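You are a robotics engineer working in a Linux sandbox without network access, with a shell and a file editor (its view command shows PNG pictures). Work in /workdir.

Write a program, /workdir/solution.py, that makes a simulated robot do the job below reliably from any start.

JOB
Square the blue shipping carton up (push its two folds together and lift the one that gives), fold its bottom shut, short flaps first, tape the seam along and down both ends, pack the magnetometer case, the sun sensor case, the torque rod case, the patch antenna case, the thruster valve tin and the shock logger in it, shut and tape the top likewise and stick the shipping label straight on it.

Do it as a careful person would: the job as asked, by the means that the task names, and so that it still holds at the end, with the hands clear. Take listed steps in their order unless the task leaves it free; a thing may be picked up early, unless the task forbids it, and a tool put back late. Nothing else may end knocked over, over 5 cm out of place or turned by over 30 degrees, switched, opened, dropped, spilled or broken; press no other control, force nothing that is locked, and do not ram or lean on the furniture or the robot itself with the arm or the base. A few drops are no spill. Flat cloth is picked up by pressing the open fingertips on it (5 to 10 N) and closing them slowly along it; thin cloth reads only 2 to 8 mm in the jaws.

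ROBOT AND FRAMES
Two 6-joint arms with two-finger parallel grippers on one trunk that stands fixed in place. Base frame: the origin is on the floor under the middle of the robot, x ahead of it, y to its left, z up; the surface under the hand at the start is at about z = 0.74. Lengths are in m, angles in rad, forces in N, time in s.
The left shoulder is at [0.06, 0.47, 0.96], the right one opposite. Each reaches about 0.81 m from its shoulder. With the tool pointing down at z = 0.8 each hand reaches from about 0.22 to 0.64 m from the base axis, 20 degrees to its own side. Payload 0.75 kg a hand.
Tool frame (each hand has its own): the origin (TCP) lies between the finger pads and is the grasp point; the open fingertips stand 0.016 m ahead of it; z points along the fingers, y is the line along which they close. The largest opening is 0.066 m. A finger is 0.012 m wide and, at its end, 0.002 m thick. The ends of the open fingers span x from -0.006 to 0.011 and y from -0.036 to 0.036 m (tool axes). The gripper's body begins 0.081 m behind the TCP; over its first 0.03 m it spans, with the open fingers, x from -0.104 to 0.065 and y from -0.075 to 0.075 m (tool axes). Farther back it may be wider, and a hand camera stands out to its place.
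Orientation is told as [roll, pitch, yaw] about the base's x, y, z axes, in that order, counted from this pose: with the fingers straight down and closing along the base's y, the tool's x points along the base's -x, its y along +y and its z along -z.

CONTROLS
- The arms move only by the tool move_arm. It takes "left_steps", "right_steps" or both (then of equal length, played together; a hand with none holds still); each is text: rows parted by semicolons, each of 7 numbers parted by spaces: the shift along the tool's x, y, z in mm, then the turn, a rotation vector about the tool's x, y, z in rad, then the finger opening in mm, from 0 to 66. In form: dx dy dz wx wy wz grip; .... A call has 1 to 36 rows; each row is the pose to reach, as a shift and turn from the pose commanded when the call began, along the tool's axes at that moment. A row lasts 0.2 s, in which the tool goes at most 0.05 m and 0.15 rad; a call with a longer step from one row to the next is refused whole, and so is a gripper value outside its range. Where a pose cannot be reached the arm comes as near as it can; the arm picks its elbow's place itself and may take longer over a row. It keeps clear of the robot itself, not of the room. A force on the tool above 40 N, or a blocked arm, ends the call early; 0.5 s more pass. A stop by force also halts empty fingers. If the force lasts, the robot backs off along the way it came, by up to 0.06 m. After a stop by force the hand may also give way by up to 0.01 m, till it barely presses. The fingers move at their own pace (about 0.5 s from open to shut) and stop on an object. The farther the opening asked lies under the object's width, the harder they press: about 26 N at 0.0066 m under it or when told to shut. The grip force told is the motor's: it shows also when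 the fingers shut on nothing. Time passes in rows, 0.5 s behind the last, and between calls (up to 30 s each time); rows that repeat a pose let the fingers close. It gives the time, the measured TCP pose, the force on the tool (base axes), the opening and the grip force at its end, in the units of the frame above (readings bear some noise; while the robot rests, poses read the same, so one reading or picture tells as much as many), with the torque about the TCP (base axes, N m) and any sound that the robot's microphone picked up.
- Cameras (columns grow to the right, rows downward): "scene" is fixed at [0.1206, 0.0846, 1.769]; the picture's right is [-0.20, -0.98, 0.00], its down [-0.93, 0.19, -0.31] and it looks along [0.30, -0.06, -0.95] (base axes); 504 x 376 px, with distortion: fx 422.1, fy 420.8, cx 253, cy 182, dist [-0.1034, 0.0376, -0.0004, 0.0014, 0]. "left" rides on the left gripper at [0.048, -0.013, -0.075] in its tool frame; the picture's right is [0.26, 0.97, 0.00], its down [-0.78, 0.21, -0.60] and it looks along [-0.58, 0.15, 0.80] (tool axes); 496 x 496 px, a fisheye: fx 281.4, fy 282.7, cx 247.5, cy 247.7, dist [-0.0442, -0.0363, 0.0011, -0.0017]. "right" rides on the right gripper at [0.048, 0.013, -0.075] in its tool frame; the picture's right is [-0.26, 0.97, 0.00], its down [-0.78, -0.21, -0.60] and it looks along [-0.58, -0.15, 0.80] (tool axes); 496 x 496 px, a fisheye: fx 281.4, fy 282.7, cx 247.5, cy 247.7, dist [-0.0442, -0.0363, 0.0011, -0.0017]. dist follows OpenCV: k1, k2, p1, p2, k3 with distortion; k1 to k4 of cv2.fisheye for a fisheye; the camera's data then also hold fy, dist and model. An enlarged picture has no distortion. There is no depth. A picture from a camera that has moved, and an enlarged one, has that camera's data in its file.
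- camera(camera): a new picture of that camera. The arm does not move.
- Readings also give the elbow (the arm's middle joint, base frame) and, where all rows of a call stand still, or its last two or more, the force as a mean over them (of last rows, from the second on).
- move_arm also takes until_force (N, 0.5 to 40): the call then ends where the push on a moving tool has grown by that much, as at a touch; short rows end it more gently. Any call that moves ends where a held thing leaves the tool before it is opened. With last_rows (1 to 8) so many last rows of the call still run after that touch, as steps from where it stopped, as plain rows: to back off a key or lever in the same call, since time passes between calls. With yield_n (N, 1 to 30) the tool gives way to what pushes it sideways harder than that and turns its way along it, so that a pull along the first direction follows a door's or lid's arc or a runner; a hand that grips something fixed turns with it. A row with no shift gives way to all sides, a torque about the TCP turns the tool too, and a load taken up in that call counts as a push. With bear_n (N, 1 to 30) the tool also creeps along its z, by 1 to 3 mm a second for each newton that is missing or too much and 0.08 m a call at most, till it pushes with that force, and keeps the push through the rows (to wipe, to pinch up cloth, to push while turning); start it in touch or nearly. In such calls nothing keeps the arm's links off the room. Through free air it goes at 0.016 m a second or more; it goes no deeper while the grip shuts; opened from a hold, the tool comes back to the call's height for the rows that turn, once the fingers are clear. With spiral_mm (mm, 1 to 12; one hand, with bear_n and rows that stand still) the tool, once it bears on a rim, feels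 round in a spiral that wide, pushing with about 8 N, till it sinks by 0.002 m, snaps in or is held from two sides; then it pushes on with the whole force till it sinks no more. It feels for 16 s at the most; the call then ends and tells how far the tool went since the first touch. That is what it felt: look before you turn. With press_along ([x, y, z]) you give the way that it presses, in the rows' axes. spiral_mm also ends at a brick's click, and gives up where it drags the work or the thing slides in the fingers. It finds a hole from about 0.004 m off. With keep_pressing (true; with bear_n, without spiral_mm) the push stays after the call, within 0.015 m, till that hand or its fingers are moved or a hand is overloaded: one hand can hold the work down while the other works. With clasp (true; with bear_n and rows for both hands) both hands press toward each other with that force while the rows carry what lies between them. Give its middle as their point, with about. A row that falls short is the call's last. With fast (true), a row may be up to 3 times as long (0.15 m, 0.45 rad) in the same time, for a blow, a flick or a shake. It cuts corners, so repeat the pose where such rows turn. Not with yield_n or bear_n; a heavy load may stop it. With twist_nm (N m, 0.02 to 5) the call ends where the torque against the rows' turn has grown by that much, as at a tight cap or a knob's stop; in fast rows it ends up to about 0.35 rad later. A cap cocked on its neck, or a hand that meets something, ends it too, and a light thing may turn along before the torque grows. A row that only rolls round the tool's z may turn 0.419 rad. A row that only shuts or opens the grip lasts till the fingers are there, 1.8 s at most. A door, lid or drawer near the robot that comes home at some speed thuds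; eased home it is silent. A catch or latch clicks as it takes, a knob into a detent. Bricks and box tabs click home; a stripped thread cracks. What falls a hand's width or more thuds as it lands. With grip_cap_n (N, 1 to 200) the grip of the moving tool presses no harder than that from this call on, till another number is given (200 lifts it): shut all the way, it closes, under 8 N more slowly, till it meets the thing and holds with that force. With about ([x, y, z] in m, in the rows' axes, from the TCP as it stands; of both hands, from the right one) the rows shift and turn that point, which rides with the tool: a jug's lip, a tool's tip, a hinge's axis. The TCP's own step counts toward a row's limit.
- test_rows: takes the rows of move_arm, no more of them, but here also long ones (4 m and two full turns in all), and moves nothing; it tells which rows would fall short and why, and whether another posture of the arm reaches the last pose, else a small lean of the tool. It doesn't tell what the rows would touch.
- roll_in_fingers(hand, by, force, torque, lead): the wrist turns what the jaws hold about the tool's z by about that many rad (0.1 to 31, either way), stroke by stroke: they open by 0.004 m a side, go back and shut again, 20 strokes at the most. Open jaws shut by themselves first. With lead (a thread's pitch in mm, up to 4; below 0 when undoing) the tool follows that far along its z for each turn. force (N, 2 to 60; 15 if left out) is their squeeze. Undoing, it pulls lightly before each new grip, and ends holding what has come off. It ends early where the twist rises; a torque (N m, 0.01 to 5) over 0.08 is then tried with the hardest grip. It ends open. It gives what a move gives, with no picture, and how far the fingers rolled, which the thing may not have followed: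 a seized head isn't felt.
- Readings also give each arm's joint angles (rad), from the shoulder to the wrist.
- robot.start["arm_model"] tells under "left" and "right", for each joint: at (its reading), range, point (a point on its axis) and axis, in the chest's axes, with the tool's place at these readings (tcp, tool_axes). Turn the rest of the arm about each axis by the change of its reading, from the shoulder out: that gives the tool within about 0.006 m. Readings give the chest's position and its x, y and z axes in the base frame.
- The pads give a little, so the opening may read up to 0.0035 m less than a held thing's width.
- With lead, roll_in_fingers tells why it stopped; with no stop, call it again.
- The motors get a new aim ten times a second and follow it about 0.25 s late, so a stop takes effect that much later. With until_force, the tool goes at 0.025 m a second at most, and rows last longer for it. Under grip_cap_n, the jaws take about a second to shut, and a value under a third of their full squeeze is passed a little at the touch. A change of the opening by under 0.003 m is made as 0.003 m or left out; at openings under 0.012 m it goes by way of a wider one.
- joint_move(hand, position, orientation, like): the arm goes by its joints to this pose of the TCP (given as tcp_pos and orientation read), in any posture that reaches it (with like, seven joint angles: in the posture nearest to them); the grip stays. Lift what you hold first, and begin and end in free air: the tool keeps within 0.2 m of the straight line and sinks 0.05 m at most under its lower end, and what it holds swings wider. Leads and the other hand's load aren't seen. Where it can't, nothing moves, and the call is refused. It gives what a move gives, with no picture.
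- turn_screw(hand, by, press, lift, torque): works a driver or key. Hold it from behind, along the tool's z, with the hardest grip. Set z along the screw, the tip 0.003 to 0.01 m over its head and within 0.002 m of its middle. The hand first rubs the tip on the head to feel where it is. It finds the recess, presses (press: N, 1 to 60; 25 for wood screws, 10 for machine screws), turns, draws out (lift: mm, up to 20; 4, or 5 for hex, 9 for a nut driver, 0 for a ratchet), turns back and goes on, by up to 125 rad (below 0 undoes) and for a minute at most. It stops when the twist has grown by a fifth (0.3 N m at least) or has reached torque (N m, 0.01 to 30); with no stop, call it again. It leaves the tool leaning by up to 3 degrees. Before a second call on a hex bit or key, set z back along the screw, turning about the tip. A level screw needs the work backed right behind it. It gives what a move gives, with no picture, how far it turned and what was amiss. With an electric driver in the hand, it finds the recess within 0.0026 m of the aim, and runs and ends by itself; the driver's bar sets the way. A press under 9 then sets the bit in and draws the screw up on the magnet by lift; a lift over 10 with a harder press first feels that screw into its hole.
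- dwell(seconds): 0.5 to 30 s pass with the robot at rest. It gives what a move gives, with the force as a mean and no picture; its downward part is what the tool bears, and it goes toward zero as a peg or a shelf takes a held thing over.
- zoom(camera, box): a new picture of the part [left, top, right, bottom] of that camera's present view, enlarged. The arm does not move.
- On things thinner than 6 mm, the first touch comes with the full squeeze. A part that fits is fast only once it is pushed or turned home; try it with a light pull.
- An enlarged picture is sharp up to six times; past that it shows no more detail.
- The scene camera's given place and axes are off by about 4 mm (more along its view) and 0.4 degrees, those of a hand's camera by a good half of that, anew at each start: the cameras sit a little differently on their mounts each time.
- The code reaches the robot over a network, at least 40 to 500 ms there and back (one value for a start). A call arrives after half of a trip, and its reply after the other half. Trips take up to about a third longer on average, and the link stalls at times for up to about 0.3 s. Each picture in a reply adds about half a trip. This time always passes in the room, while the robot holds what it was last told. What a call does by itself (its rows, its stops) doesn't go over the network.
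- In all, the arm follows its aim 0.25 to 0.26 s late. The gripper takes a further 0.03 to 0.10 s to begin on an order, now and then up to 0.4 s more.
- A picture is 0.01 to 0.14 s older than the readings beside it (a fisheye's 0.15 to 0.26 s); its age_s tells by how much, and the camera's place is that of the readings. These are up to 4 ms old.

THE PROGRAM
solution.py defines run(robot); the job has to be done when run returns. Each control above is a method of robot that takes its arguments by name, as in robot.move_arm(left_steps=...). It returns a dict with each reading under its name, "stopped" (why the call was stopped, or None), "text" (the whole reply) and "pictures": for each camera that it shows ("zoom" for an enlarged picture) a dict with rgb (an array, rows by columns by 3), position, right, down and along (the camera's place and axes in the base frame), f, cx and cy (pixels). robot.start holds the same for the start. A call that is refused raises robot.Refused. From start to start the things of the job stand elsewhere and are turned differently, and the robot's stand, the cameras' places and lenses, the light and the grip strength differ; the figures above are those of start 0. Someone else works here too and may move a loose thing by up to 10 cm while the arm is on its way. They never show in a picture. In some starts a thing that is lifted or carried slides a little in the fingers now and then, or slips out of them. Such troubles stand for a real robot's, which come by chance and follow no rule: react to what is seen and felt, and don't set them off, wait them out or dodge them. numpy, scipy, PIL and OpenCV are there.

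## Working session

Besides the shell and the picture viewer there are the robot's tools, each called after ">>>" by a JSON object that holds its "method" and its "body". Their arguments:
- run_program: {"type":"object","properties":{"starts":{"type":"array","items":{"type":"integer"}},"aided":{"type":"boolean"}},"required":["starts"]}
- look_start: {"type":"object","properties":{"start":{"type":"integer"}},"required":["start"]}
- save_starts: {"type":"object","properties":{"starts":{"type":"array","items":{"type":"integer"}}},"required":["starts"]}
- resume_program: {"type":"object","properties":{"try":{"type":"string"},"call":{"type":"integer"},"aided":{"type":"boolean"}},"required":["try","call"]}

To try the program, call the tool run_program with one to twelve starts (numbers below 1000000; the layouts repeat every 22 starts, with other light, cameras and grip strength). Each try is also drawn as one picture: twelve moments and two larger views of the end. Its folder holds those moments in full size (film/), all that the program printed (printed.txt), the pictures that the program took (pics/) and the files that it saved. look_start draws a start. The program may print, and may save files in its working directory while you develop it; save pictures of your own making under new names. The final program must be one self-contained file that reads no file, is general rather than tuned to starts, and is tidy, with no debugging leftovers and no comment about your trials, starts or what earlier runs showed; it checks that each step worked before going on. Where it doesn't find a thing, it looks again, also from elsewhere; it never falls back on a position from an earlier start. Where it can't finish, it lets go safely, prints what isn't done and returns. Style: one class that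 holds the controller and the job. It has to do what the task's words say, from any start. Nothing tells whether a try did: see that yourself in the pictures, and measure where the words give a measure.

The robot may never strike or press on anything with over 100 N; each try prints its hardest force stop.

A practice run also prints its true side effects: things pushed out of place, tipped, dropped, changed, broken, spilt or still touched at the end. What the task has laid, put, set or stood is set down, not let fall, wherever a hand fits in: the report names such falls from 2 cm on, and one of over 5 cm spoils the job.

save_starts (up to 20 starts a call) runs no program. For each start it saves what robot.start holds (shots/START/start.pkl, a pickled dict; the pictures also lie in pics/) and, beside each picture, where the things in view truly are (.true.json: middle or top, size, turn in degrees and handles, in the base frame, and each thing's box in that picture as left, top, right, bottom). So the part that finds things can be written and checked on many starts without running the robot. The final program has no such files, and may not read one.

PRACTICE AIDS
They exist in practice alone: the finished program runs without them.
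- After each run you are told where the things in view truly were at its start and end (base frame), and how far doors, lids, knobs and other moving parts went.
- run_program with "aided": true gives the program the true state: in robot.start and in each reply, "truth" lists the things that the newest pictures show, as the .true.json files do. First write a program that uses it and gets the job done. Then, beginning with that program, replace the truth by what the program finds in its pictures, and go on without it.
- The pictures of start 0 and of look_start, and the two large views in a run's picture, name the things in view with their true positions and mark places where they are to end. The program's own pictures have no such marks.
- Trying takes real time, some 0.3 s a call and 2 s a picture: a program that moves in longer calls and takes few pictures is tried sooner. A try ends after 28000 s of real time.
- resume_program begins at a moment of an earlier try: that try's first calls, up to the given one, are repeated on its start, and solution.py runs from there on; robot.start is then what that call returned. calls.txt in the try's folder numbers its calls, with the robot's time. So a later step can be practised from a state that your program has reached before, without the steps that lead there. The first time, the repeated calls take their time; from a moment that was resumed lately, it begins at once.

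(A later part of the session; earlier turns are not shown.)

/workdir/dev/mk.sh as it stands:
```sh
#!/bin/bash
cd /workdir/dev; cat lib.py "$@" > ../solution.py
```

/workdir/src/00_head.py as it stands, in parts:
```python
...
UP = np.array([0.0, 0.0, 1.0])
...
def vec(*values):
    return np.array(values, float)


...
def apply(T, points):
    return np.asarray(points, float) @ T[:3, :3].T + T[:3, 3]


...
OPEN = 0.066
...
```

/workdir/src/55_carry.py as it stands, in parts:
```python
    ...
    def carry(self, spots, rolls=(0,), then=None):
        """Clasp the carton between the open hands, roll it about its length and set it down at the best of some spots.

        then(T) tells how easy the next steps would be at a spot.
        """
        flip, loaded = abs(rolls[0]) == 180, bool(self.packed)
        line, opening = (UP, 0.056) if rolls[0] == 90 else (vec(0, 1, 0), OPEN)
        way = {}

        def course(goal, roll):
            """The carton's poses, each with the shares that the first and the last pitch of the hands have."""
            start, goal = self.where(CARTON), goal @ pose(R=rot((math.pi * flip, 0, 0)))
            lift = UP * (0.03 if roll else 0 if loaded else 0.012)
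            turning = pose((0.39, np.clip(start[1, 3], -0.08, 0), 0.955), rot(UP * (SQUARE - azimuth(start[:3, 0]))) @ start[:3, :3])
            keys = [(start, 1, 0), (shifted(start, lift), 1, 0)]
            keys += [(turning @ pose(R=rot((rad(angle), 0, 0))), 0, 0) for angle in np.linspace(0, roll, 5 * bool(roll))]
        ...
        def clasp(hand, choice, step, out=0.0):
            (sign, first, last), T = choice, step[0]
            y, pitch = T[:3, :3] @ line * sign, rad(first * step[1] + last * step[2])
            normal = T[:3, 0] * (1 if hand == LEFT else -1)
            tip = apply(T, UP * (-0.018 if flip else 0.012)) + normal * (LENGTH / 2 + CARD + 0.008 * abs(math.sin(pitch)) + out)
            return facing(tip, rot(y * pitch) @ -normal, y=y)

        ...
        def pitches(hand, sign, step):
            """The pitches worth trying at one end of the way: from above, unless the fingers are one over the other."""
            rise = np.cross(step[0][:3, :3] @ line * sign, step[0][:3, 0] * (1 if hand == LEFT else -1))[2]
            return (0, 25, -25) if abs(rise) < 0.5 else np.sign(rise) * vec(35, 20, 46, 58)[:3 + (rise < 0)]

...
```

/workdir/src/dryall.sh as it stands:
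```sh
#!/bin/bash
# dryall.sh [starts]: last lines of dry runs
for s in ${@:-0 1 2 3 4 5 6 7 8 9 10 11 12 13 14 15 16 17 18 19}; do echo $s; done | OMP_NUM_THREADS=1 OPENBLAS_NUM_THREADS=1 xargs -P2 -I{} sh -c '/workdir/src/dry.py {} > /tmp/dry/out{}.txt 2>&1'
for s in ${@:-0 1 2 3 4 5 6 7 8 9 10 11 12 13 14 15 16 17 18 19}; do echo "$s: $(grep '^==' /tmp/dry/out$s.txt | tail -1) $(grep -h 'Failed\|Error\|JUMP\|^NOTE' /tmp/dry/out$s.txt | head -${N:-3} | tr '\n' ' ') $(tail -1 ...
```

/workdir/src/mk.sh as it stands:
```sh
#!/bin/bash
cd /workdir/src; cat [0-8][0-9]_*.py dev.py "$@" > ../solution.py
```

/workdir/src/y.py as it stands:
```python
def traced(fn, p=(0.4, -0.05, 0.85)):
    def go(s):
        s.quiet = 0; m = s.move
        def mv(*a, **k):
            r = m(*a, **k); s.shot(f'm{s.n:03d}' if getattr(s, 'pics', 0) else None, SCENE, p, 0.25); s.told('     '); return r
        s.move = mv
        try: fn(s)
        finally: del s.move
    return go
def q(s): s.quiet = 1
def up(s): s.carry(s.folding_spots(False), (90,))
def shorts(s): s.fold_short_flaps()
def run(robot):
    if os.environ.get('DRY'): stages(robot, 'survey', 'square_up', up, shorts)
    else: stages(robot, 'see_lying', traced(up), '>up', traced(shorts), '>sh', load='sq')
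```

```bash
cd /workdir/runs; for r in 02[0-9]_start2 03[0-5]_start2 04[0-9]_start2; do echo "$r: $(ls $r | grep pkl | tr '\n' ' ') $(grep -o "load('[^']*')" $r/solution.py | tail -1)"; done; cat ../dev/e10.py ../dev/e11.py ../dev/e12.py ../dev/e13.py | cut -c1-250
```

```text
020_start2:  
021_start2: d1.pkl  load('/workdir/runs/017_start2/c4.pkl')
022_start2:  
023_start2:  load('/workdir/runs/017_start2/c4.pkl')
024_start2: d1.pkl  load('/workdir/runs/017_start2/c4.pkl')
025_start2: d2.pkl  load('/workdir/runs/024_start2/d1.pkl')
026_start2: d2.pkl  load('/workdir/runs/024_start2/d1.pkl')
027_start2: d2.pkl  load('/workdir/runs/024_start2/d1.pkl')
028_start2:  load('/workdir/runs/024_start2/d1.pkl')
029_start2: d2.pkl  load('/workdir/runs/024_start2/d1.pkl')
030_start2: d2.pkl d3.pkl  load('/workdir/runs/024_start2/d1.pkl')
031_start2: d4.pkl d5.pkl  load('/workdir/runs/030_start2/d3.pkl')
032_start2: d6.pkl d7.pkl  load('/workdir/runs/031_start2/d5.pkl')
033_start2: d4.pkl d5.pkl  load('/workdir/runs/030_start2/d2.pkl')
034_start2: d6.pkl d7.pkl  load('/workdir/runs/033_start2/d5.pkl')
035_start2: d5.pkl d6.pkl d7.pkl  load('/workdir/runs/033_start2/d5.pkl')
040_start2: t1.pkl  
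041_start2: t2.pkl  
042_start2: t2.pkl t3.pkl  
043_start2: t4.pkl  
044_start2: t4.pkl  
045_start2:  
046_start2:  
047_start2:  
048_start2: t5.pkl t6.pkl t7.pkl  
049_start2: t1.pkl t2.pkl  
def run(robot):
    s = Base(robot); s.load('/workdir/runs/030_start2/d2.pkl')
    C=V(0.382,-0.027,0.923); ex=V(0,-1,0); eb=np.cross(UP,ex)
    s.fold_short('right',C+ex*0.122,-ex,'a')
    s.pinch('right',C-eb*0.087+ex*0.04+UP*0.058,frame(-UP-ex*0.15,x=-ex)); s.press('right',10); s.unpinch('left')
    s.fold_short('left',C-ex*0.122,ex,'b'); s.save('d4')
    s.pinch('left',C+eb*0.087-ex*0.05+UP*0.058,frame(-UP+ex*0.45,x=-ex)); s.press('right',-4); s.press('left',-4); s.show()
    c0=dict(s.cmd); C1=V(0.39,-0.03,0.923)
    def Y(h,t): Q=Rz(rad(55)*t); return C+(C1-C)*t+Q@(c0[h][0]-C),Q@c0[h][1]
    s.track(Y,14); s.press('right',10); s.unpinch('left'); s.show(); s.rep('d'); s.parts(); s.save('d5')
def run(robot):
    s = Base(robot); s.load('/workdir/runs/033_start2/d5.pkl')
    C=V(0.388,-0.035,0.927); ex=hor(rad(-36)); eb=np.cross(UP,ex); u=-ex
    def W(h,phi,r,out=0):
        n,al,lean=(-eb,0.06,35) if h=='left' else (eb,-0.04,0)
        t=rad(np.interp(phi,[0,90],[35,15])); f=rad(phi); z=(n*math.sin(t)-UP*math.cos(t))*math.cos(rad(lean))-u*math.sin(rad(lean))
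        R=frame(z,x=u) if h=='left' else frame(z,x=-n)
        d=n*math.sin(f)+UP*math.cos(f); m=-n*math.cos(f)+UP*math.sin(f)
        return at(C-n*0.087+u*al+d*r+m*(0.004+out),R)
    def fold(h,g):
        w=W(h,0,0.06,0.04); s.travel(h,*w,g=g); s.settle(**{h:w}); off=s.cmd[h][0]-w[0]; s.go(**{h:W(h,0,0.06)},step=0.01)
        for a,b in((0,45),(45,90)):
            s.track(lambda h,t:(lambda w:(w[0]+off*0.5,w[1]))(W(h,a+(b-a)*t,0.06-0.008*(a+(b-a)*t)/90)),11,[h]); s.show(); s.rep(f'{h}{b}')
        s.press(h,10); s.show(); s.rep()
    fold('left',0); s.unpinch('right'); fold('right',30); s.save('d6')
    z=-UP*math.cos(rad(40))-u*math.sin(rad(40)); R=frame(z,x=u); p0,R0=s.cmd['left']; t0=p0+R0[:,2]*0.016
    t1=C+u*0.06; t1[2]=t0[2]
    def S(h,t):
        Q=slerp(R0,R,t*t); return (*at(t0+(t1-t0)*t+UP*0.033*t*abs(Q[2,1]),Q),66*t)
    s.track(S,8,['left']); s.show(); s.go(right=(s.cmd['right'][0]+UP*0.1-eb*0.08,None)); s.show(); s.rep('s'); s.save('d7')
def run(robot):
    s = Base(robot); s.load('/workdir/runs/033_start2/d5.pkl')
    C=V(0.388,-0.035,0.927); ex=hor(rad(-36)); eb=np.cross(UP,ex); u=-ex
    def W(h,phi,r,out=0):
        n,al,lean=(-eb,0.06,35) if h=='left' else (eb,-0.04,0)
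        t=rad(np.interp(phi,[0,90],[35,15])); f=rad(phi); z=(n*math.sin(t)-UP*math.cos(t))*math.cos(rad(lean))-u*math.sin(rad(lean))
        R=frame(z,x=u) if h=='left' else frame(z,x=-n)
        d=n*math.sin(f)+UP*math.cos(f); m=-n*math.cos(f)+UP*math.sin(f)
        return at(C-n*0.087+u*al+d*r+m*(0.004+out),R)
    def fold(h,g):
        w=W(h,0,0.06,0.04); s.travel(h,*w,g=g); s.settle(**{h:w}); off=s.cmd[h][0]-w[0]; s.go(**{h:W(h,0,0.06)},step=0.01)
        for a,b in((0,45),(45,90)):
            s.track(lambda h,t:(lambda w:(w[0]+off*0.5,w[1]))(W(h,a+(b-a)*t,0.06-0.008*(a+(b-a)*t)/90)),11,[h]); s.show(); s.rep(f'{h}{b}')
        s.press(h,10); s.show(); s.rep()
    s.fold_short('left',C-ex*0.122-UP*0.004-ex*0.007-UP*0.003,ex,'b'); s.save('d5')
    fold('left',0); s.unpinch('right'); fold('right',30); s.save('d6')
    z=-UP*math.cos(rad(40))-u*math.sin(rad(40)); R=frame(z,x=u); p0,R0=s.cmd['left']; t0=p0+R0[:,2]*0.016
    t1=C+u*0.06; t1[2]=t0[2]
    def S(h,t):
        Q=slerp(R0,R,t*t); return (*at(t0+(t1-t0)*t+UP*0.033*t*abs(Q[2,1]),Q),66*t)
    s.track(S,8,['left']); s.show(); s.go(right=(s.cmd['right'][0]+UP*0.1-eb*0.08,None)); s.show(); s.rep('s'); s.save('d7')
def run(robot):
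    s = Base(robot); rng = np.random.default_rng(1); t = s.truth['carton']; ex = hor(rad(t['yaw'])); ey = np.cross(UP, ex); C = V(*t['centre'])
    O = np.array([C + ex * a + ey * b for a in np.linspace(-0.12, 0.29, 6) for b in (-0.135, 0, 0.135)])
    data = [dict(cam='scene', pic=s.scene)]
    park = {'left': (V(0.3, 0.55, 1.1), DOWN), 'right': (V(0.3, -0.55, 1.1), DOWN)}
    for h in HANDS: s.jm(h, *park[h])
    data.append(dict(cam='scene', pic=s.view('z', C + ex * 0.085, 0.27)))
    for h in HANDS:
        W = []
        while len(W) < 16:
            p = V(rng.uniform(0.22, 0.55), rng.uniform(-0.3, 0.3), rng.uniform(0.93, 1.12)); a = rng.uniform(0, 6.28); tl = rad(rng.uniform(0, 70))
            R = frame(hor(a) * math.sin(tl) - UP * math.cos(tl), x=hor(rng.uniform(0, 6.28))); Q = ik_all(h, p, R)
            if not Q: continue
            q = min(Q, key=lambda q: abs(q[3]))
            if margin(q) < 0.15 or chain(h, q)[1][0] > 0.6: continue
            g = 1 if h == 'right' else -1
            c = dict(position=p + R @ V(0.048, 0.013 * g, -0.075), right=R @ unit([-0.26 * g, 0.966, 0]), down=R @ unit([-0.776, -0.208 * g, -0.595]), along=R @ unit([-0.575, -0.154 * g, 0.803]), f=281.4, cx=247.5, cy=247.7, dist=[-0.0442, -0.0363, 0
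            u = project(c, O); ok = (np.hypot(*(u - 248).T) < 235) & (u[:, 1] < 290) & ((O - c['position']) @ c['along'] > 0.1)
            if ok.mean() > 0.7: W.append((p, R, q))
        q = qread(s.last, h); k = 0
        while W:
            i = min(range(len(W)), key=lambda i: np.abs(W[i][2] - q).sum()); p, R, q = W.pop(i)
            try: s.jm(h, p, R)
            except robot.Refused as e: print('refused', str(e)[:80]); continue
            for d in ([0] if k % 4 else [0, 1, -1]):
                if d: s.go(**{h: (p + d * V(0.02, 0.02, 0.02), R @ rv(d * V(0.1, 0.1, 0.1)))}) if margin(ik(h, p + d * V(0.02, 0.02, 0.02), R @ rv(d * V(0.1, 0.1, 0.1)), q)) > 0.05 else None; s.go(**{h: (p, R)})
                pic = s.snap(h); data.append(dict(cam=h, pic=pic, r={k: v for k, v in s.last.items() if k not in ('pictures', 'truth')}, cmd=s.cmd[h]))
            k += 1
        s.jm(h, *park[h])
    pickle.dump((data, t), open('cal.pkl', 'wb')); print(len(data))
```

```bash
cd /workdir/runs; for r in 021 023 024; do echo "#### $r"; sed -n '/^def run/,$p' ${r}_start2/solution.py | cut -c1-250; cat ${r}_start2/printed.txt | cut -c1-220 | head -24; done
```

```text
#### 021
def run(robot):
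    s = Base(robot); s.load('/workdir/runs/017_start2/c4.pkl')
    c=s.truth['carton']; a=rad(c['yaw']); ex=hor(a); et=np.cross(UP,ex)
    C=V(*c['centre']); C[2]=0.825; C+=ex*0.085*math.cos(rad(85.4)); M0=np.column_stack([ex,et,UP])
    def grip(h,C,M,al,out,g=44):
        sg=1 if h=='left' else -1; n=sg*M[:,0]
        R=frame(n*math.cos(rad(al))-M[:,2]*math.sin(rad(al)),y=sg*M[:,1])
        return (*at(C-n*(0.12+out),R),g)
    s.show()
    w={h:grip(h,C+UP*0.15,M0,30,0.05) for h in HANDS}
    for h in HANDS:
        print(ik_all(h,*w[h][:2]),qread(s.last,h)); s.jm(h,*w[h][:2])
    s.show(); print([qread(s.last,h) for h in HANDS])
    w={h:grip(h,C,M0,25,0.03)[:2] for h in HANDS}
    s.go(**w,grips={'left':44,'right':44}); s.settle(**w); s.show()
    off={h:s.cmd[h][0]-w[h][0] for h in HANDS}
    def G(h,C,M,al,out): p,R,g=grip(h,C,M,al,out); return (p+off[h],R,g)
    s.track(lambda h,t:G(h,C,M0,25,0.03-0.04*t),5); s.show(); s.view('a',C,0.25); s.state()
    s.track(lambda h,t:G(h,C+UP*0.11*t,M0,25,-0.01),6); s.show(); s.view('b',C,0.25); s.state()
    C1=V(0.40,-0.03,C[2]+0.11); ex1=V(0,-1,0); M1=np.column_stack([ex1,-UP,np.cross(ex1,-UP)])
    s.track(lambda h,t:G(h,C+UP*0.11+(C1-C-UP*0.11)*t,slerp(M0,M1,t),25-45*t,-0.01),18); s.show(); s.view('c',C,0.25); s.state()
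    s.track(lambda h,t:G(h,C1-UP*(0.06*t),M1,-20,-0.01),6); s.show(); s.view('d',C,0.25); s.state()
    s.track(lambda h,t:G(h,C1-UP*0.06,M1,-20,-0.01+0.06*t),6); s.show(); s.view('e',C,0.25); s.state(); s.parts()
    s.save('d1')
[47] t=89.7  | l [0.484 0.292 0.96 ] e[-3  2 -4] F[ 1  0 -1] g0.0 | r [ 0.351 -0.214  0.93 ] e[ 1 -2 -6] F[ 3  2 -2] g30.1
[array([-0.383,  0.499,  1.454, -1.103,  1.312,  1.868]), array([-0.383,  0.499,  1.454,  2.039, -1.312, -1.274])] [-0.072  0.443  1.513 -0.841  1.436  0.377]
[array([ 0.334, -0.173,  2.4  ,  1.45 ,  0.782, -2.002]), array([ 0.334, -0.173,  2.4  , -1.692, -0.782,  1.139])] [ 0.377 -0.003  2.363  1.45   0.724 -0.515]
[49] t=93.7  | l [0.448 0.13  0.975] e[-2  3 -8] F[-3  2  1] g0.0 | r [ 0.343 -0.224  0.973] e[  1   1 -10] F[ 4  3 -2] g30.1
[array([-0.38 ,  0.511,  1.459, -1.093,  1.319,  1.862]), array([ 0.337, -0.143,  2.396,  1.445,  0.778, -1.997])]
[53] t=97.8  | l [0.445 0.107 0.831] e[ -4   2 -12] F[-1  1  0] g44.0 | r [ 0.348 -0.205  0.831] e[-2 -3 -3] F[-2 -2  3] g44.1
[54] t=99.4  | l [0.435 0.073 0.836] e[-2  5 -7] F[-4  4  3] g44.0 | r [ 0.358 -0.168  0.829] e[-4 -4 -5] F[-3 -4  2] g44.1
 carton [0.407, -0.013, 0.761] -107.0 9 {'left wall': 57.4, 'right wall': 57.4, 'back wall': 122.6, 'left top flap': 0.0, 'right bottom flap': -0.0, 'left bottom flap': 0.0, 'back bottom flap': 0.0, 'back top flap': 0.0,
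[56] t=101.6  | l [0.435 0.07  0.926] e[ -2   3 -27] F[-1  0 -2] g44.0 | r [ 0.358 -0.167  0.927] e[ -3  -4 -17] F[-1  0 -4] g44.1
 carton [0.417, 0.022, 0.742] -107.0 0 {'left wall': 71.2, 'right wall': 71.2, 'back wall': 108.8, 'left top flap': 0.0, 'right bottom flap': -0.0, 'left bottom flap': 0.0, 'back bottom flap': 0.0, 'back top flap': 0.0, 
[58] t=106.2  | l [0.399 0.092 0.928] e[  0   1 -18] F[ 3 -2 -3] g44.0 | r [ 0.4   -0.153  0.934] e[ 3 -2 -3] F[ 3 -2  5] g43.0
 carton [0.411, 0.028, 0.742] -104.0 0 {'left wall': 69.4, 'right wall': 69.4, 'back wall': 110.6, 'left top flap': 0.0, 'right bottom flap': -0.0, 'left bottom flap': 0.0, 'back bottom flap': 0.0, 'back top flap': 0.0, 
[60] t=108.4  | l [0.396 0.095 0.88 ] e[-3  3 -6] F[-2  2  3] g44.0 | r [ 0.394 -0.153  0.873] e[-3 -3 -5] F[-3 -3  4] g44.0
 carton [0.426, 0.104, 0.748] -104.0 3 {'left wall': 37.7, 'right wall': 37.7, 'back wall': 142.3, 'left top flap': 0.0, 'right bottom flap': -0.0, 'left bottom flap': 0.0, 'back bottom flap': 0.0, 'back top flap': 0.0, 
[62] t=110.6  | l [0.396 0.152 0.87 ] e[ -3   0 -16] F[ 3 -3 -4] g44.0 | r [ 0.396 -0.21   0.867] e[ -1   0 -10] F[ 3  1 -3] g44.1
 carton [0.426, 0.105, 0.742] -104.0 0 {'left wall': 48.1, 'right wall': 48.1, 'back wall': 131.9, 'left top flap': 0.0, 'right bottom flap': -0.0, 'left bottom flap': 0.0, 'back bottom flap': 0.0, 'back top flap': 0.0, 
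   carton left wall [0.441, 0.168, 0.808] 48.1 [0.427, 0.111, 0.87] [-0.97, 0.24, 0.0]
   carton right wall [0.383, -0.068, 0.806] 48.1 [0.397, -0.012, 0.743] [-0.97, 0.24, 0.0]
   carton back wall [0.399, -0.005, 0.872] 131.9 [0.37, -0.122, 0.87] [-0.97, 0.24, 0.0]
checkpoint d1 call 63
#### 023
def run(robot):
    s = Base(robot); s.load('/workdir/runs/017_start2/c4.pkl')
    c=s.truth['carton']; a=rad(c['yaw']); ex=hor(a); et=np.cross(UP,ex)
    C=V(*c['centre']); C[2]=0.827; M0=np.column_stack([ex,et,UP])
    def W(C,M,back=0,be=15):
        z=unit(V(-0.64,0.766,0)); n=V(0,0,1); R=frame(z*math.cos(rad(be))-n*math.sin(rad(be)),y=-n)
        return at(C+M@(V(0.013,-0.105,0.087)-R[:,2]*back),M@R)
    w=W(C,M0,0.07); print(ik_all('right',*w))
    s.go(right=(s.cmd['right'][0]+UP*0.1,None)); s.jm('right',w[0]+UP*0.08,w[1]); s.go(right=w,grips={'right':50}); s.settle(right=w); s.show(); print(qread(s.last,'right'))
    s.snap('right','a')
    off=s.cmd['right'][0]-w[0]; w=W(C,M0); s.go(right=(w[0]+off,w[1]),step=0.02); s.settle(right=w); s.go(right=s.cmd['right'],grips={'right':0},hold=3); s.show()
    s.view('b',C,0.25); s.state()
    C1=V(0.38,-0.03,0); ex1=V(0,-1,0); M1=np.column_stack([ex1,-UP,np.cross(ex1,-UP)])
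    def P(t):
        c=C+(C1-C)*t; c[2]=0.74+0.087*math.cos(t*math.pi/2)+0.136*math.sin(t*math.pi/2)+0.04*min(1,t*5)
        return W(c,slerp(M0,M1,t))
    s.track(lambda h,t:P(t/2),12,['right']); s.show(); s.view('c',C,0.25); s.state()
    s.track(lambda h,t:P(0.5+t/2),12,['right']); s.show(); s.view('d',C,0.25); s.state()
    w=W(V(*C1[:2],0.876),M1,0,0); s.go(right=w,step=0.01,turn=0.05); s.show(); s.view('e',C,0.25); s.state()
    s.go(right=w,grips={'right':50},hold=3); s.go(right=W(V(*C1[:2],0.876),M1,0.1,0)); s.go(right=((0.3,-0.3,1.1),None)); s.view('f',C,0.25); s.state(); s.parts(('wall','flap'))
    s.save('d1')
[array([ 1.631,  0.332,  2.145, -1.673,  1.157,  0.882]), array([ 1.631,  0.332,  2.145,  1.469, -1.157, -2.259])]
[50] t=95.2  | l [0.484 0.292 0.961] e[-3  2 -4] F[ 1  0 -1] g0.0 | r [ 0.217 -0.055  0.936] e[0 1 0] F[0 1 2] g50.0
[ 1.632  0.333  2.138  1.478 -1.154 -2.267]
[54] t=99.7  | l [0.484 0.291 0.961] e[-3  2 -3] F[2 0 0] g0.0 | r [ 0.284 -0.025  0.928] e[2 1 6] F[ 0 -2  9] g7.3
 carton [0.4, -0.042, 0.742] -106.0 0 lw=88 rw=88 bw=92 ltf=0 rbf=-0 lbf=0 bbf=-6 btf=0 rtf=0 fbf=0 ftf=1
Traceback (most recent call last):
  File "solution.py", line 222, in run
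    s.track(lambda h,t:P(t/2),12,['right']); s.show(); s.view('c',C,0.25); s.state()
    ~~~~~~~^^^^^^^^^^^^^^^^^^^^^^^^^^^^^^^^
  File "solution.py", line 200, in track
    return s.play({h: [fn(h, i / n) for i in range(1, n + 1)] for h in hands}, **k)
           ~~~~~~^^^^^^^^^^^^^^^^^^^^^^^^^^^^^^^^^^^^^^^^^^^^^^^^^^^^^^^^^^^^^^^^^^
  File "solution.py", line 65, in play
    if margin(q) < 0.02: raise RuntimeError(f'out of reach {h} {w[0]} {q}')
                         ^^^^^^^^^^^^^^^^^^^^^^^^^^^^^^^^^^^^^^^^^^^^^^^^^^
RuntimeError: out of reach right [ 0.318 -0.039  1.042] [ 1.24   0.067  1.856  2.079 -0.642 -3.08 ]
#### 024
def run(robot):
    s = Base(robot); s.load('/workdir/runs/017_start2/c4.pkl')
    c=s.truth['carton']; a=rad(c['yaw']); ex=hor(a); et=np.cross(UP,ex)
    C=V(*c['centre']); C[2]=0.827; M0=np.column_stack([ex,et,UP])
    def W(C,M,back=0,be=15):
        z=unit(V(-0.64,0.766,0)); n=V(0,0,1); R=frame(z*math.cos(rad(be))-n*math.sin(rad(be)),y=-n)
        return at(C+M@(V(0.013,-0.105,0.087)-R[:,2]*back),M@R)
    w=W(C,M0,0.07); print(ik_all('right',*w))
    s.go(right=(s.cmd['right'][0]+UP*0.1,None)); s.jm('right',w[0]+UP*0.08,w[1],0); s.go(right=w,grips={'right':50}); s.settle(right=w); s.show(); print(qread(s.last,'right'))
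    s.snap('right','a')
    off=s.cmd['right'][0]-w[0]; w=W(C,M0); s.go(right=(w[0]+off,w[1]),step=0.02); s.settle(right=w); s.go(right=s.cmd['right'],grips={'right':0},hold=3); s.show()
    s.view('b',C,0.25); s.state()
    C1=V(0.38,-0.03,0); ex1=V(0,-1,0); M1=np.column_stack([ex1,-UP,np.cross(ex1,-UP)])
    def P(t):
        c=C+(C1-C)*t; c[2]=0.74+0.087*math.cos(t*math.pi/2)+0.136*math.sin(t*math.pi/2)+0.04*min(1,t*5)
        return W(c,slerp(M0,M1,t))
    s.track(lambda h,t:P(t/2),12,['right']); s.show(); s.view('c',C,0.25); s.state()
    s.track(lambda h,t:P(0.5+t/2),12,['right']); s.show(); s.view('d',C,0.25); s.state()
    w=W(V(*C1[:2],0.876),M1,0,0); s.go(right=w,step=0.01,turn=0.05); s.show(); s.view('e',C,0.25); s.state()
    s.go(right=w,grips={'right':50},hold=3); s.go(right=W(V(*C1[:2],0.876),M1,0.1,0)); s.go(right=((0.3,-0.3,1.1),None)); s.view('f',C,0.25); s.state(); s.parts(('wall','flap'))
    s.save('d1')
[array([ 1.631,  0.332,  2.145, -1.673,  1.157,  0.882]), array([ 1.631,  0.332,  2.145,  1.469, -1.157, -2.259])]
[50] t=95.9  | l [0.484 0.292 0.961] e[-3  2 -4] F[ 1  0 -1] g0.0 | r [ 0.217 -0.056  0.936] e[0 0 0] F[0 1 2] g50.0
[ 1.63   0.33   2.138 -1.658  1.15   0.873]
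[54] t=100.6  | l [0.484 0.291 0.961] e[-3  2 -3] F[2 0 0] g0.0 | r [ 0.282 -0.026  0.922] e[0 0 1] F[-1 -1  4] g3.6
 carton [0.402, -0.035, 0.743] -105.0 0 lw=85 rw=85 bw=95 ltf=0 rbf=-0 lbf=0 bbf=-8 btf=0 rtf=0 fbf=0 ftf=1
[56] t=104.2  | l [0.484 0.291 0.962] e[-3  2 -3] F[ 0  0 -1] g0.0 | r [ 0.366 -0.049  1.076] e[ -3  -2 -10] F[-4 -5 -4] g2.5
 carton [0.285, -0.034, 0.879] -90.0 58 lw=77 rw=77 bw=103 ltf=0 rbf=-0 lbf=0 bbf=-2 btf=0 rtf=0 fbf=0 ftf=1
[58] t=107.6  | l [0.484 0.291 0.962] e[-3  2 -3] F[0 0 0] g0.0 | r [ 0.47  -0.054  1.022] e[ -1  -1 -11] F[-10  -6  -5] g2.5
 carton [0.274, -0.037, 0.941] -81.0 100 lw=77 rw=77 bw=103 ltf=0 rbf=-0 lbf=0 bbf=-3 btf=0 rtf=0 fbf=0 ftf=1
[60] t=109.8  | l [0.484 0.291 0.962] e[-3  2 -3] F[ 0  0 -1] g0.0 | r [ 0.469 -0.053  0.99 ] e[ 2  0 -4] F[ 7  3 11] g2.7
 carton [0.287, -0.018, 0.898] -87.0 98 lw=77 rw=77 bw=103 ltf=0 rbf=-0 lbf=0 bbf=4 btf=0 rtf=0 fbf=0 ftf=1
 carton [0.272, -0.024, 0.876] -85.0 90 lw=78 rw=78 bw=102 ltf=0 rbf=-0 lbf=0 bbf=-1 btf=1 rtf=0 fbf=0 ftf=1
   carton left wall [0.348, 0.087, 0.876] 77.6 [0.432, 0.075, 0.876] [0.0, 0.0, 1.0]
   carton right wall [0.369, -0.156, 0.876] 77.6 [0.285, -0.143, 0.876] [0.0, 0.0, 1.0]
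   carton back wall [0.445, -0.045, 0.876] 102.4 [0.453, -0.164, 0.876] [0.0, 0.0, 1.0]
   carton left top flap [0.348, 0.087, 0.787] 0.0 [0.348, 0.087, 0.83] [-0.99, 0.13, 0.0]
   carton right bottom flap [0.369, -0.156, 0.966] -0.0 [0.369, -0.156, 0.923] [-0.99, 0.13, 0.0]
   carton left bottom flap [0.348, 0.087, 0.966] 0.0 [0.348, 0.087, 0.923] [0.99, -0.13, 0.0]
   carton back bottom flap [0.446, -0.045, 0.97] -1.3 [0.445, -0.045, 0.927] [0.09, -1.0, 0.0]
   carton back top flap [0.444, -0.045, 0.783] 1.4 [0.445, -0.045, 0.826] [-0.09, 1.0, 0.0]
   carton right top flap [0.446, -0.191, 0.828] 0.5 [0.405, -0.179, 0.828] [-0.02, -0.08, 1.0]
   carton front bottom flap [0.273, -0.024, 0.97] 0.2 [0.272, -0.024, 0.927] [-0.09, 1.0, 0.0]
   carton front top flap [0.488, -0.07, 0.742] 0.7 [0.447, -0.057, 0.742] [-0.3, -0.95, 0.0]
checkpoint d1 call 65
```

```bash
cd /workdir/runs; for r in 048 049; do echo "#### $r"; sed -n '/^def run/,$p' ${r}_start2/solution.py | cut -c1-260; cat ${r}_start2/printed.txt | cut -c1-220 | head -40; done
```

```text
#### 048
def run(robot):
    s = Dev(robot); s.restore('/workdir/runs/044_start2/t4.pkl'); C, u = s.C, s.u; w = -np.cross(UP, u)
    W = lambda a, b, t=0: gunpose(C + u * a + UP * b - w * 0.002, u, rad(t)) @ s.H
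    s.move({RIGHT: [W(0.116, -0.055, 60)]}, speed=0.02); s.show()
    for t in range(55, 29, -5):
        s.move({RIGHT: [W(0.116 + max(0, 45 - t) * 0.0004, -0.055, t)]}, speed=0.02); s.show(str(t))
    s.move({RIGHT: W(0.17, -0.05, 40)}, speed=0.02); s.rep('b', C + u * 0.125 - UP * 0.03, 0.06)
    s.move({RIGHT: [W(0.165, 0.03, 35)]}, speed=0.02)
    s.move({LEFT: [shifted(s.aim(LEFT), UP * 0.08), shifted(s.aim(LEFT), UP * 0.1 + w * 0.15)]}); s.rep(None, C, 0.2)
    s.move({RIGHT: [W(0.05, 0.05, 20), W(-0.1, 0.05, 0)]}, speed=0.05)
    s.save('t5')
    G = upright((0.442, -0.338, 0.769), rad(5)); T = G @ facing((-0.05, -0.018, -0.017), -UP, x=(1, 0, 0))
    nose = apply(G, (0.145, -0.05, -0.029)); pad = backed(T, TIP)[:3, 3]
    def A(b): return shifted(T, apply(turned(pose(), G[:3, 1] * rad(b), nose), pad) - pad)
    T0 = shifted(A(38), vec(-0.06, 0, 0.2))
    s.move({RIGHT: facing(T0[:3, 3], -UP, x=np.cross(UP, u))}); s.swing(RIGHT, T0, near=vec(0.3, 0, 2, 0, 1, -2.8)); s.rep(None)
    s.move({RIGHT: shifted(A(38), UP * 0.02)}, speed=0.08); s.move({RIGHT: A(37)}, speed=0.03); s.rep('c', G[:3, 3])
    s.set_grip({RIGHT: 0}, grip_cap_n=10); s.load[RIGHT] = NO_LOAD
    s.move({RIGHT: [A(b) for b in (30, 20)]}, speed=0.05); s.rep(None, G[:3, 3])
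    s.move({RIGHT: [A(b) for b in (10, 0)]}, speed=0.05); s.rep(None, G[:3, 3])
    s.set_grip({RIGHT: 0.05}, grip_cap_n=200); s.move({RIGHT: backed(T, 0.15)}); s.rep('d', G[:3, 3]); s.save('t6')
    T = facing(C - u * 0.26 - w * 0.1 + UP * 0.06, -UP + u * 0.3 + w * 0.2, x=-u - w * 0.5); print(solve(RIGHT, T)); s.swing(RIGHT, T); s.shot('e', RIGHT); s.save('t7')
[242] t=407  | l [0.424 0.011 0.933] e[ 1 -2 14] F[ 0  1 12] g39.9 | r [0.169 0.129 0.991] e[-9  2 -2] F[-6 13 -5] g21.9
[243] t=409 55 | l [0.425 0.011 0.933] e[ 1 -2 14] F[-1  2 12] g39.9 | r [0.179 0.122 1.003] e[-8  2 -4] F[-4 12 -6] g21.9
[244] t=410 50 | l [0.425 0.011 0.933] e[ 1 -2 14] F[ 0  1 12] g39.9 | r [0.191 0.115 1.014] e[-6  2 -4] F[-3 11 -6] g21.9
[245] t=412 45 | l [0.425 0.011 0.933] e[ 1 -2 14] F[-1  1 12] g39.9 | r [0.2   0.109 1.028] e[-8  3  0] F[-4 11 -4] g21.9
[246] t=413 40 | l [0.425 0.011 0.933] e[ 1 -2 14] F[ 0  1 12] g39.9 | r [0.209 0.103 1.039] e[-9  4  1] F[-4 10 -2] g21.9
[247] t=415 35 | l [0.425 0.011 0.933] e[ 1 -2 14] F[-1  1 12] g39.8 | r [0.218 0.096 1.049] e[-11   4   2] F[-4 11 -1] g21.9
[248] t=416 30 | l [0.425 0.011 0.933] e[ 1 -2 14] F[ 0  1 12] g39.8 | r [0.228 0.089 1.058] e[-11   5   5] F[-4  9  0] g21.9
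[249] t=421  | l [0.425 0.011 0.933] e[ 1 -2 14] F[-1  1 12] g40.0 | r [0.173 0.128 1.043] e[-1  0  0] F[ 1 -9 -6] g21.9
b carton ([0.34, -0.115, 0.876], -33.0, 90) lw=92 rw=92 bw=88 ltf=-0 rbf=91 lbf=93 bbf=90 btf=0 rtf=0 fbf=90 ftf=1 gun ([0.197, 0.088, 1.011], -35.0, 89)
[252] t=430  | l [0.507 0.136 1.021] e[ 0 -1  3] F[-11   5  -4] g40.0 | r [0.19  0.117 1.133] e[-1 -1  2] F[ 0  2 -6] g21.9
 carton ([0.341, -0.113, 0.876], -33.0, 90) lw=92 rw=92 bw=88 ltf=-0 rbf=91 lbf=93 bbf=90 btf=-1 rtf=0 fbf=90 ftf=1 gun ([0.212, 0.079, 1.098], -36.0, 89)
    254 heard: snap
checkpoint t5 call 255
[257] t=446  | l [0.508 0.137 1.021] e[1 0 3] F[-3  2 -1] g40.0 | r [ 0.391 -0.359  1.065] e[-2 -4 -1] F[ 4  0 -4] g21.7
 carton ([0.341, -0.113, 0.876], -33.0, 90) lw=92 rw=92 bw=88 ltf=-0 rbf=91 lbf=93 bbf=90 btf=-1 rtf=0 fbf=90 ftf=1 gun ([0.442, -0.334, 1.048], 5.0, 40)
[260] t=451  | l [0.509 0.137 1.021] e[1 0 2] F[-2  1  0] g40.0 | r [ 0.453 -0.358  0.866] e[ 3 -2  2] F[0 0 4] g21.7
c carton ([0.341, -0.113, 0.876], -33.0, 90) lw=92 rw=92 bw=88 ltf=-0 rbf=91 lbf=93 bbf=90 btf=-1 rtf=0 fbf=90 ftf=1 gun ([0.504, -0.332, 0.851], 5.0, 38)
[263] t=454  | l [0.509 0.137 1.02 ] e[1 0 2] F[-2  1  0] g40.0 | r [ 0.414 -0.36   0.814] e[-1 -2 -3] F[ 2  0 -1] g22.0
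 carton ([0.341, -0.113, 0.876], -33.0, 90) lw=92 rw=92 bw=88 ltf=-0 rbf=91 lbf=93 bbf=90 btf=-1 rtf=0 fbf=90 ftf=1 gun ([0.468, -0.335, 0.814], 5.0, 19)
[265] t=457  | l [0.509 0.137 1.02 ] e[1 0 2] F[-2  1  0] g40.0 | r [ 0.393 -0.361  0.752] e[-1 -1  0] F[ 1 -2 11] g21.8
 carton ([0.341, -0.113, 0.876], -33.0, 90) lw=92 rw=92 bw=88 ltf=-0 rbf=91 lbf=93 bbf=90 btf=-1 rtf=0 fbf=90 ftf=1 gun ([0.445, -0.337, 0.769], 6.0, 0)
[268] t=461  | l [0.509 0.137 1.02 ] e[1 0 1] F[-2  1  0] g40.0 | r [ 0.393 -0.361  0.902] e[-1 -1  0] F[ 0  0 -3] g49.9
d carton ([0.341, -0.113, 0.876], -33.0, 90) lw=92 rw=92 bw=88 ltf=-0 rbf=91 lbf=93 bbf=90 btf=-1 rtf=0 fbf=90 ftf=1 gun ([0.445, -0.337, 0.769], 6.0, 0)
checkpoint t6 call 269
[ 0.256  0.684  0.764  0.348  1.732 -1.787]
checkpoint t7 call 271
#### 049
def run(robot):
    s = Dev(robot); s.restore('/workdir/runs/039_start2/t0.pkl'); C, u = s.C, s.u; w = -np.cross(UP, u)
    s.load = {LEFT: NO_LOAD, RIGHT: (0.3, apply(inverse(s.H), (0.02, -0.005, -0.005)))}
    W = lambda a, b, t=0: gunpose(C + u * a + UP * b - w * 0.003, u, rad(t)) @ s.H
    def go(*k, sp=0.02):
        s.move({RIGHT: [W(*x) for x in k]}, speed=sp); print(s.n, k[-1], np.round(np.array([u, w, UP]) @ s.lag(RIGHT) * 1000), np.round((s.sent[RIGHT][2, 3] - s.read_pose(RIGHT)[2, 3]) * 1000))
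    go((-0.16, -0.04, -15), sp=0.04); go((-0.122, -0.04, -15)); go((-0.122, -0.035, -15))
    for t in (-22, -29, -36, -43): go((-0.122, -0.04, t))
    go((-0.124, -0.05, -43))
    for b in (-0.04, -0.03, -0.02, -0.01): go((-0.124, b, -43))
    go((-0.124, 0.002, -40), (-0.12, 0.008, -35)); go((-0.11, 0.007, -30))
    for a in (-0.09, -0.07, -0.05, -0.03, -0.01): go((a, 0.007, -30 + (a + 0.11) * 300))
    s.rep('e', C - u * 0.08, 0.14); s.save('t1')
    s.move({LEFT: [shifted(s.aim(LEFT), UP * 0.04), (shifted(s.aim(LEFT), UP * 0.05 + w * 0.1), 0.04)]})
    L = facing(C + w * 0.062 + u * 0.0, -UP * math.cos(rad(40)) - w * math.sin(rad(40)) - u * 0.1, y=u); L = L if L[:3, 0] @ w < 0 else L @ pose(R=rot(UP * math.pi))
    s.move({LEFT: shifted(L, UP * 0.04)}); s.move({LEFT: shifted(L, -UP * 0.012)}, speed=0.04)
    for a in (0.02, 0.05, 0.08, 0.11): go((a, 0.008, (a + 0.01) * 400))
    go((0.118, 0.006, 55), (0.119, -0.002, 60))
    for b in (-0.015, -0.03, -0.045): go((0.116, b, 60))
    s.save('t2')
    for a in (0.14, 0.16, 0.18, 0.2, 0.22): go((a, -0.045, 60 - (a - 0.14) * 200))
    s.rep('f', C + u * 0.125 - UP * 0.03, 0.08)
193 (-0.16, -0.04, -15) [-2. -0.  2.] 19.0
194 (-0.122, -0.04, -15) [-9. -2.  1.] 38.0
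195 (-0.122, -0.035, -15) [-6. -2.  1.] 46.0
196 (-0.122, -0.04, -22) [-6. -2.  1.] 19.0
197 (-0.122, -0.04, -29) [-7. -2.  1.] 20.0
198 (-0.122, -0.04, -36) [-7. -3.  1.] 20.0
199 (-0.122, -0.04, -43) [-6. -3.  0.] 20.0
200 (-0.124, -0.05, -43) [-6. -3. -1.] 14.0
201 (-0.124, -0.04, -43) [-6. -4.  0.] 50.0
202 (-0.124, -0.03, -43) [-6. -3. -1.] 50.0
203 (-0.124, -0.02, -43) [-6. -3.  1.] 48.0
204 (-0.124, -0.01, -43) [-6. -3. -2.] 49.0
205 (-0.12, 0.008, -35) [-5. -2. -1.] 42.0
    206 heard: rip
206 (-0.11, 0.007, -30) [-11.  -4.   4.] 36.0
    207 heard: rip
207 (-0.09, 0.007, -24.0) [-1. -1.  5.] 33.0
208 (-0.07, 0.007, -18.0) [-1.  1.  4.] 32.0
209 (-0.05, 0.007, -12.0) [-1.  0.  5.] 30.0
210 (-0.03, 0.007, -6.0) [-1. -0.  5.] 30.0
211 (-0.01, 0.007, 0.0) [0. 0. 6.] 29.0
[211] t=359  | l [ 0.341 -0.     0.932] e[1 0 9] F[ 1  1 11] g65.9 | r [ 0.431 -0.045  1.132] e[0 0 6] F[6 5 2] g21.7
e carton ([0.341, -0.111, 0.876], -34.0, 90) lw=92 rw=92 bw=88 ltf=-0 rbf=91 lbf=93 bbf=90 btf=0 rtf=0 fbf=90 ftf=1 gun ([0.577, -0.159, 1.031], -138.0, 88)
checkpoint t1 call 212
    216 heard: snap, rip
216 (0.02, 0.008, 12.0) [ 0. -1.  6.] 11.0
    217 heard: rip
217 (0.05, 0.008, 24.000000000000004) [-1.  0.  7.] 12.0
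218 (0.08, 0.008, 36.0) [-1.  1.  7.] 11.0
    219 heard: snap, rip
219 (0.11, 0.008, 48.0) [0. 0. 8.] 11.0
    220 heard: rip
220 (0.119, -0.002, 60) [ 2. -1. 15.] 4.0
221 (0.116, -0.015, 60) [ 1.  1. 14.] -3.0
    222 heard: rip
222 (0.116, -0.03, 60) [ 1.  0. 17.] -6.0
223 (0.116, -0.045, 60) [ 1.  2. 18.] -8.0
checkpoint t2 call 223
    224 heard: rip
224 (0.14, -0.045, 60.0) [-3.  2. 18.] -1.0
```

```bash
cd /workdir/runs/065_start0; ls pics | grep png | tail -32 | tr '\n' ' '; sed -n '100,112p' calls.txt | cut -c1-150; cat /workdir/dev/mont.py
```

```text
124_zoom.png 125_zoom.png 130_zoom.png 132_zoom.png 134_zoom.png 137_zoom.png 141_zoom.png 145_zoom.png 150_zoom.png 151_zoom.png 152_zoom.png 153_zoom.png 154_zoom.png 156_zoom.png 157_zoom.png 158_zoom.png 159_zoom.png 160_zoom.png 161_zoom.png 162_zoom.png 163_zoom.png 164_zoom.png 165_zoom.png 166_zoom.png 167_zoom.png 171_zoom.png 173_zoom.png 175_zoom.png 100 171.4 s zoom
101 171.7 s zoom
102 177.4 s move_arm
103 184.7 s move_arm
104 185.9 s dwell
105 186.1 s zoom
106 187.7 s dwell
107 187.9 s zoom
108 191.0 s move_arm
109 191.2 s zoom
110 198.5 s move_arm
111 198.7 s zoom
112 200.0 s move_arm
#!/usr/bin/env python3
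import sys, glob
from PIL import Image, ImageDraw
# usage: mont.py cols scale files...
cols=int(sys.argv[1]); sc=float(sys.argv[2]); fs=sys.argv[3:]
ims=[Image.open(f).convert('RGB') for f in fs]
w=int(max(i.width for i in ims)*sc); h=int(max(i.height for i in ims)*sc)
W=Image.new('RGB',(w*cols,h*((len(ims)+cols-1)//cols)))
for j,(im,f) in enumerate(zip(ims,fs)):
    im=im.resize((int(im.width*sc),int(im.height*sc)),Image.LANCZOS); ImageDraw.Draw(im).text((3,3),f.split('/')[-1],fill=(255,255,0)); W.paste(im,((j%cols)*w,(j//cols)*h))
W.save('/tmp/a.png')
```

```bash
cd /workdir/runs/065_start0; python3 /workdir/dev/mont.py 2 0.8 pics/125_zoom.png pics/130_zoom.png pics/132_zoom.png pics/134_zoom.png
```

```text
(no output)
```

View /tmp/a.png

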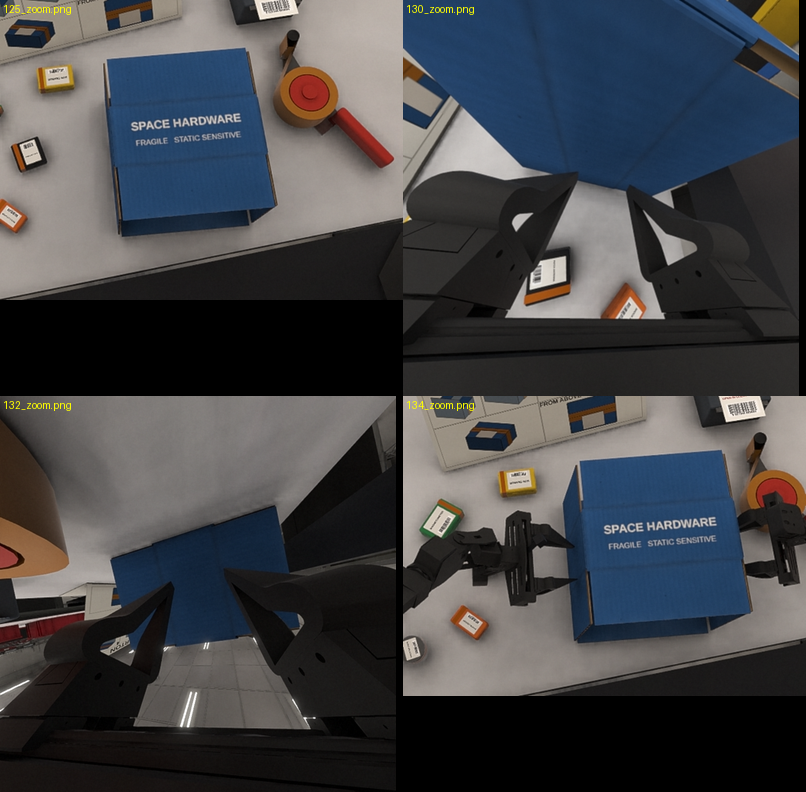

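```bash
cd /workdir/src; python3 - <<'E'
s=open('55_carry.py').read()
s=s.replace("""        line, opening = (UP, 0.056) if rolls[0] == 90 else (vec(0, 1, 0), OPEN)
""","""        line = vec(0, 1, 0)
        middle, opening = ((0, -0.042, 0.005), 0.06) if rolls[0] == 90 else ((0, 0, -0.018 if flip else 0.012), OPEN)
""")
s=s.replace("apply(T, UP * (-0.018 if flip else 0.012))","apply(T, middle)")
s=s.replace("return (0, 25, -25) if abs(rise) < 0.5","return (30, -30, 15, -15, 0) if abs(rise) < 0.5")
open('55_carry.py','w').write(s)
E
./mk.sh y.py; time ./dryall.sh; grep -h clasp /tmp/dry/out*.txt | cut -c28-110 | paste - - | head -30
```

```text
0: == shorts  dry end 0 177.2
1: == shorts  dry end 1 174.50
2: == shorts  dry end 2 177.4
3: == shorts  dry end 3 178.49
4: == shorts  dry end 4 175.09
5: == shorts  dry end 5 171.5
6: == shorts  dry end 6 176.09
7: == shorts  dry end 7 176.49
8: == shorts  dry end 8 177.69
9: == shorts  dry end 9 178.09
10: == shorts  dry end 10 170.4
11: == shorts  dry end 11 174.1
12: == shorts  dry end 12 176.4
13: == shorts  dry end 13 187.2
14: == up TypeError: can't multiply sequence by non-int of type 'numpy.bool'  dry end 14 94.19
15: == shorts  dry end 15 177.6
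16: == shorts  dry end 16 179.8
17: == shorts  dry end 17 185.2
18: == shorts  dry end 18 173.7
19: == shorts  dry end 19 176.0
[1, -30, -35.0] {'l': (0.96, [-0.7, 0.7, 2.2, -2.7, 1.3, 1.4])}	[1, 0, 35.0] {'r': (0.94, [0.0, 0.6, 2.3, -1.5, -1.6, -1.4])}
[1, 15, -35.0] {'l': (0.97, [-0.5, 0.8, 1.7, -1.8, 1.4, 1.0])}	[1, 30, 35.0] {'r': (0.97, [0.0, 0.6, 2.4, -1.1, -1.5, -1.5])}
[1, 30, -35.0] {'l': (0.97, [-0.6, 0.9, 1.6, -1.7, 1.4, 0.9])}	[-1, -30, -35.0] {'r': (0.97, [-0.2, 0.6, 2.5, 1.8, 1.6, -1.5])}
[1, 30, -35.0] {'l': (0.98, [-0.4, 0.8, 1.7, -1.5, 1.7, 1.0])}	[1, 15, 35.0] {'r': (0.97, [0.3, 0.6, 2.4, -1.1, -1.5, -1.5])}
[1, -30, -35.0] {'l': (0.96, [-0.6, 0.6, 2.3, -2.7, 1.4, 1.5])}	[1, 30, 35.0] {'r': (0.98, [0.3, 0.6, 2.4, -0.7, -1.5, -1.5])}
[1, -15, -35.0] {'l': (0.96, [-0.8, 0.9, 1.7, -2.6, 1.0, 1.2])}	[1, 30, 35.0] {'r': (0.93, [-0.4, 0.6, 2.4, -1.4, -1.6, -1.4])}
[1, 30, -35.0] {'l': (0.97, [-0.4, 0.7, 2.1, -1.7, 1.5, 1.2])}	[1, 30, 35.0] {'r': (0.54, [0.2, 0.7, 2.3, -1.1, -1.5, -1.4])}
[1, -30, -35.0] {'l': (0.96, [-0.6, 0.6, 2.3, -2.6, 1.4, 1.5])}	[1, 30, 35.0] {'r': (0.98, [0.4, 0.6, 2.5, -0.6, -1.5, -1.5])}
[1, 15, -35.0] {'l': (0.92, [-0.6, 0.9, 1.6, -2.0, 1.3, 1.0])}	[1, 30, 35.0] {'r': (0.97, [-0.2, 0.7, 2.2, -1.4, -1.5, -1.3])}
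[1, -15, -35.0] {'l': (0.96, [-0.6, 0.8, 1.9, -2.6, 1.2, 1.3])}	[1, 30, 35.0] {'r': (0.98, [-0.0, 0.8, 1.8, -1.3, -1.4, -1.0])}
[1, 15, -35.0] {'l': (0.97, [-0.5, 0.8, 1.7, -1.7, 1.5, 1.0])}	[1, 15, 35.0] {'r': (0.97, [0.0, 0.6, 2.4, -1.3, -1.5, -1.4])}
[1, -30, -35.0] {'l': (0.96, [-0.6, 0.6, 2.3, -2.7, 1.4, 1.5])}	[1, 30, 35.0] {'r': (0.98, [0.3, 0.6, 2.4, -0.7, -1.5, -1.5])}
[1, -30, -35.0] {'l': (0.96, [-0.4, 0.7, 2.1, -2.3, 1.4, 1.3])}	[1, -15, 35.0] {'r': (0.97, [0.2, 0.7, 2.2, -1.4, -1.5, -1.3])}
[1, 15, -35.0] {'l': (0.97, [-0.5, 0.9, 1.6, -1.7, 1.4, 0.9])}	[1, 30, 35.0] {'r': (0.97, [0.1, 0.6, 2.5, -1.0, -1.5, -1.5])}
[1, 30, -35.0] {'l': (0.97, [-0.4, 0.7, 2.0, -1.7, 1.5, 1.2])}	[1, 30, 35.0] {'r': (0.98, [0.2, 0.6, 2.3, -1.0, -1.5, -1.4])}
[1, 30, -35.0] {'l': (0.98, [-0.4, 0.8, 1.7, -1.5, 1.6, 1.0])}	[1, 15, 35.0] {'r': (0.97, [0.2, 0.6, 2.4, -1.1, -1.5, -1.5])}
[1, 30, -35.0] {'l': (0.94, [-0.3, 0.9, 1.5, -1.5, 1.6, 0.9])}	[1, 30, 35.0] {'r': (0.98, [0.2, 0.7, 2.3, -0.9, -1.4, -1.4])}
[1, 30, -35.0] {'l': (0.96, [-0.5, 0.7, 2.2, -2.1, 1.4, 1.4])}	[-1, -30, -35.0] {'r': (0.8, [0.2, 1.0, 1.3, 1.7, 1.5, -0.8])}
[1, 15, -35.0] {'l': (0.97, [-0.5, 0.9, 1.7, -1.8, 1.4, 1.0])}	[1, 30, 35.0] {'r': (0.92, [-0.0, 0.6, 2.5, -1.1, -1.6, -1.5])}
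[1, 30, -35.0] {'l': (0.97, [-0.6, 0.7, 2.0, -2.0, 1.4, 1.2])}	[1, 30, 35.0] {'r': (0.97, [-0.0, 0.6, 2.3, -1.4, -1.5, -1.4])}
real	0m19.858s
user	0m36.884s
sys	0m0.889s
```

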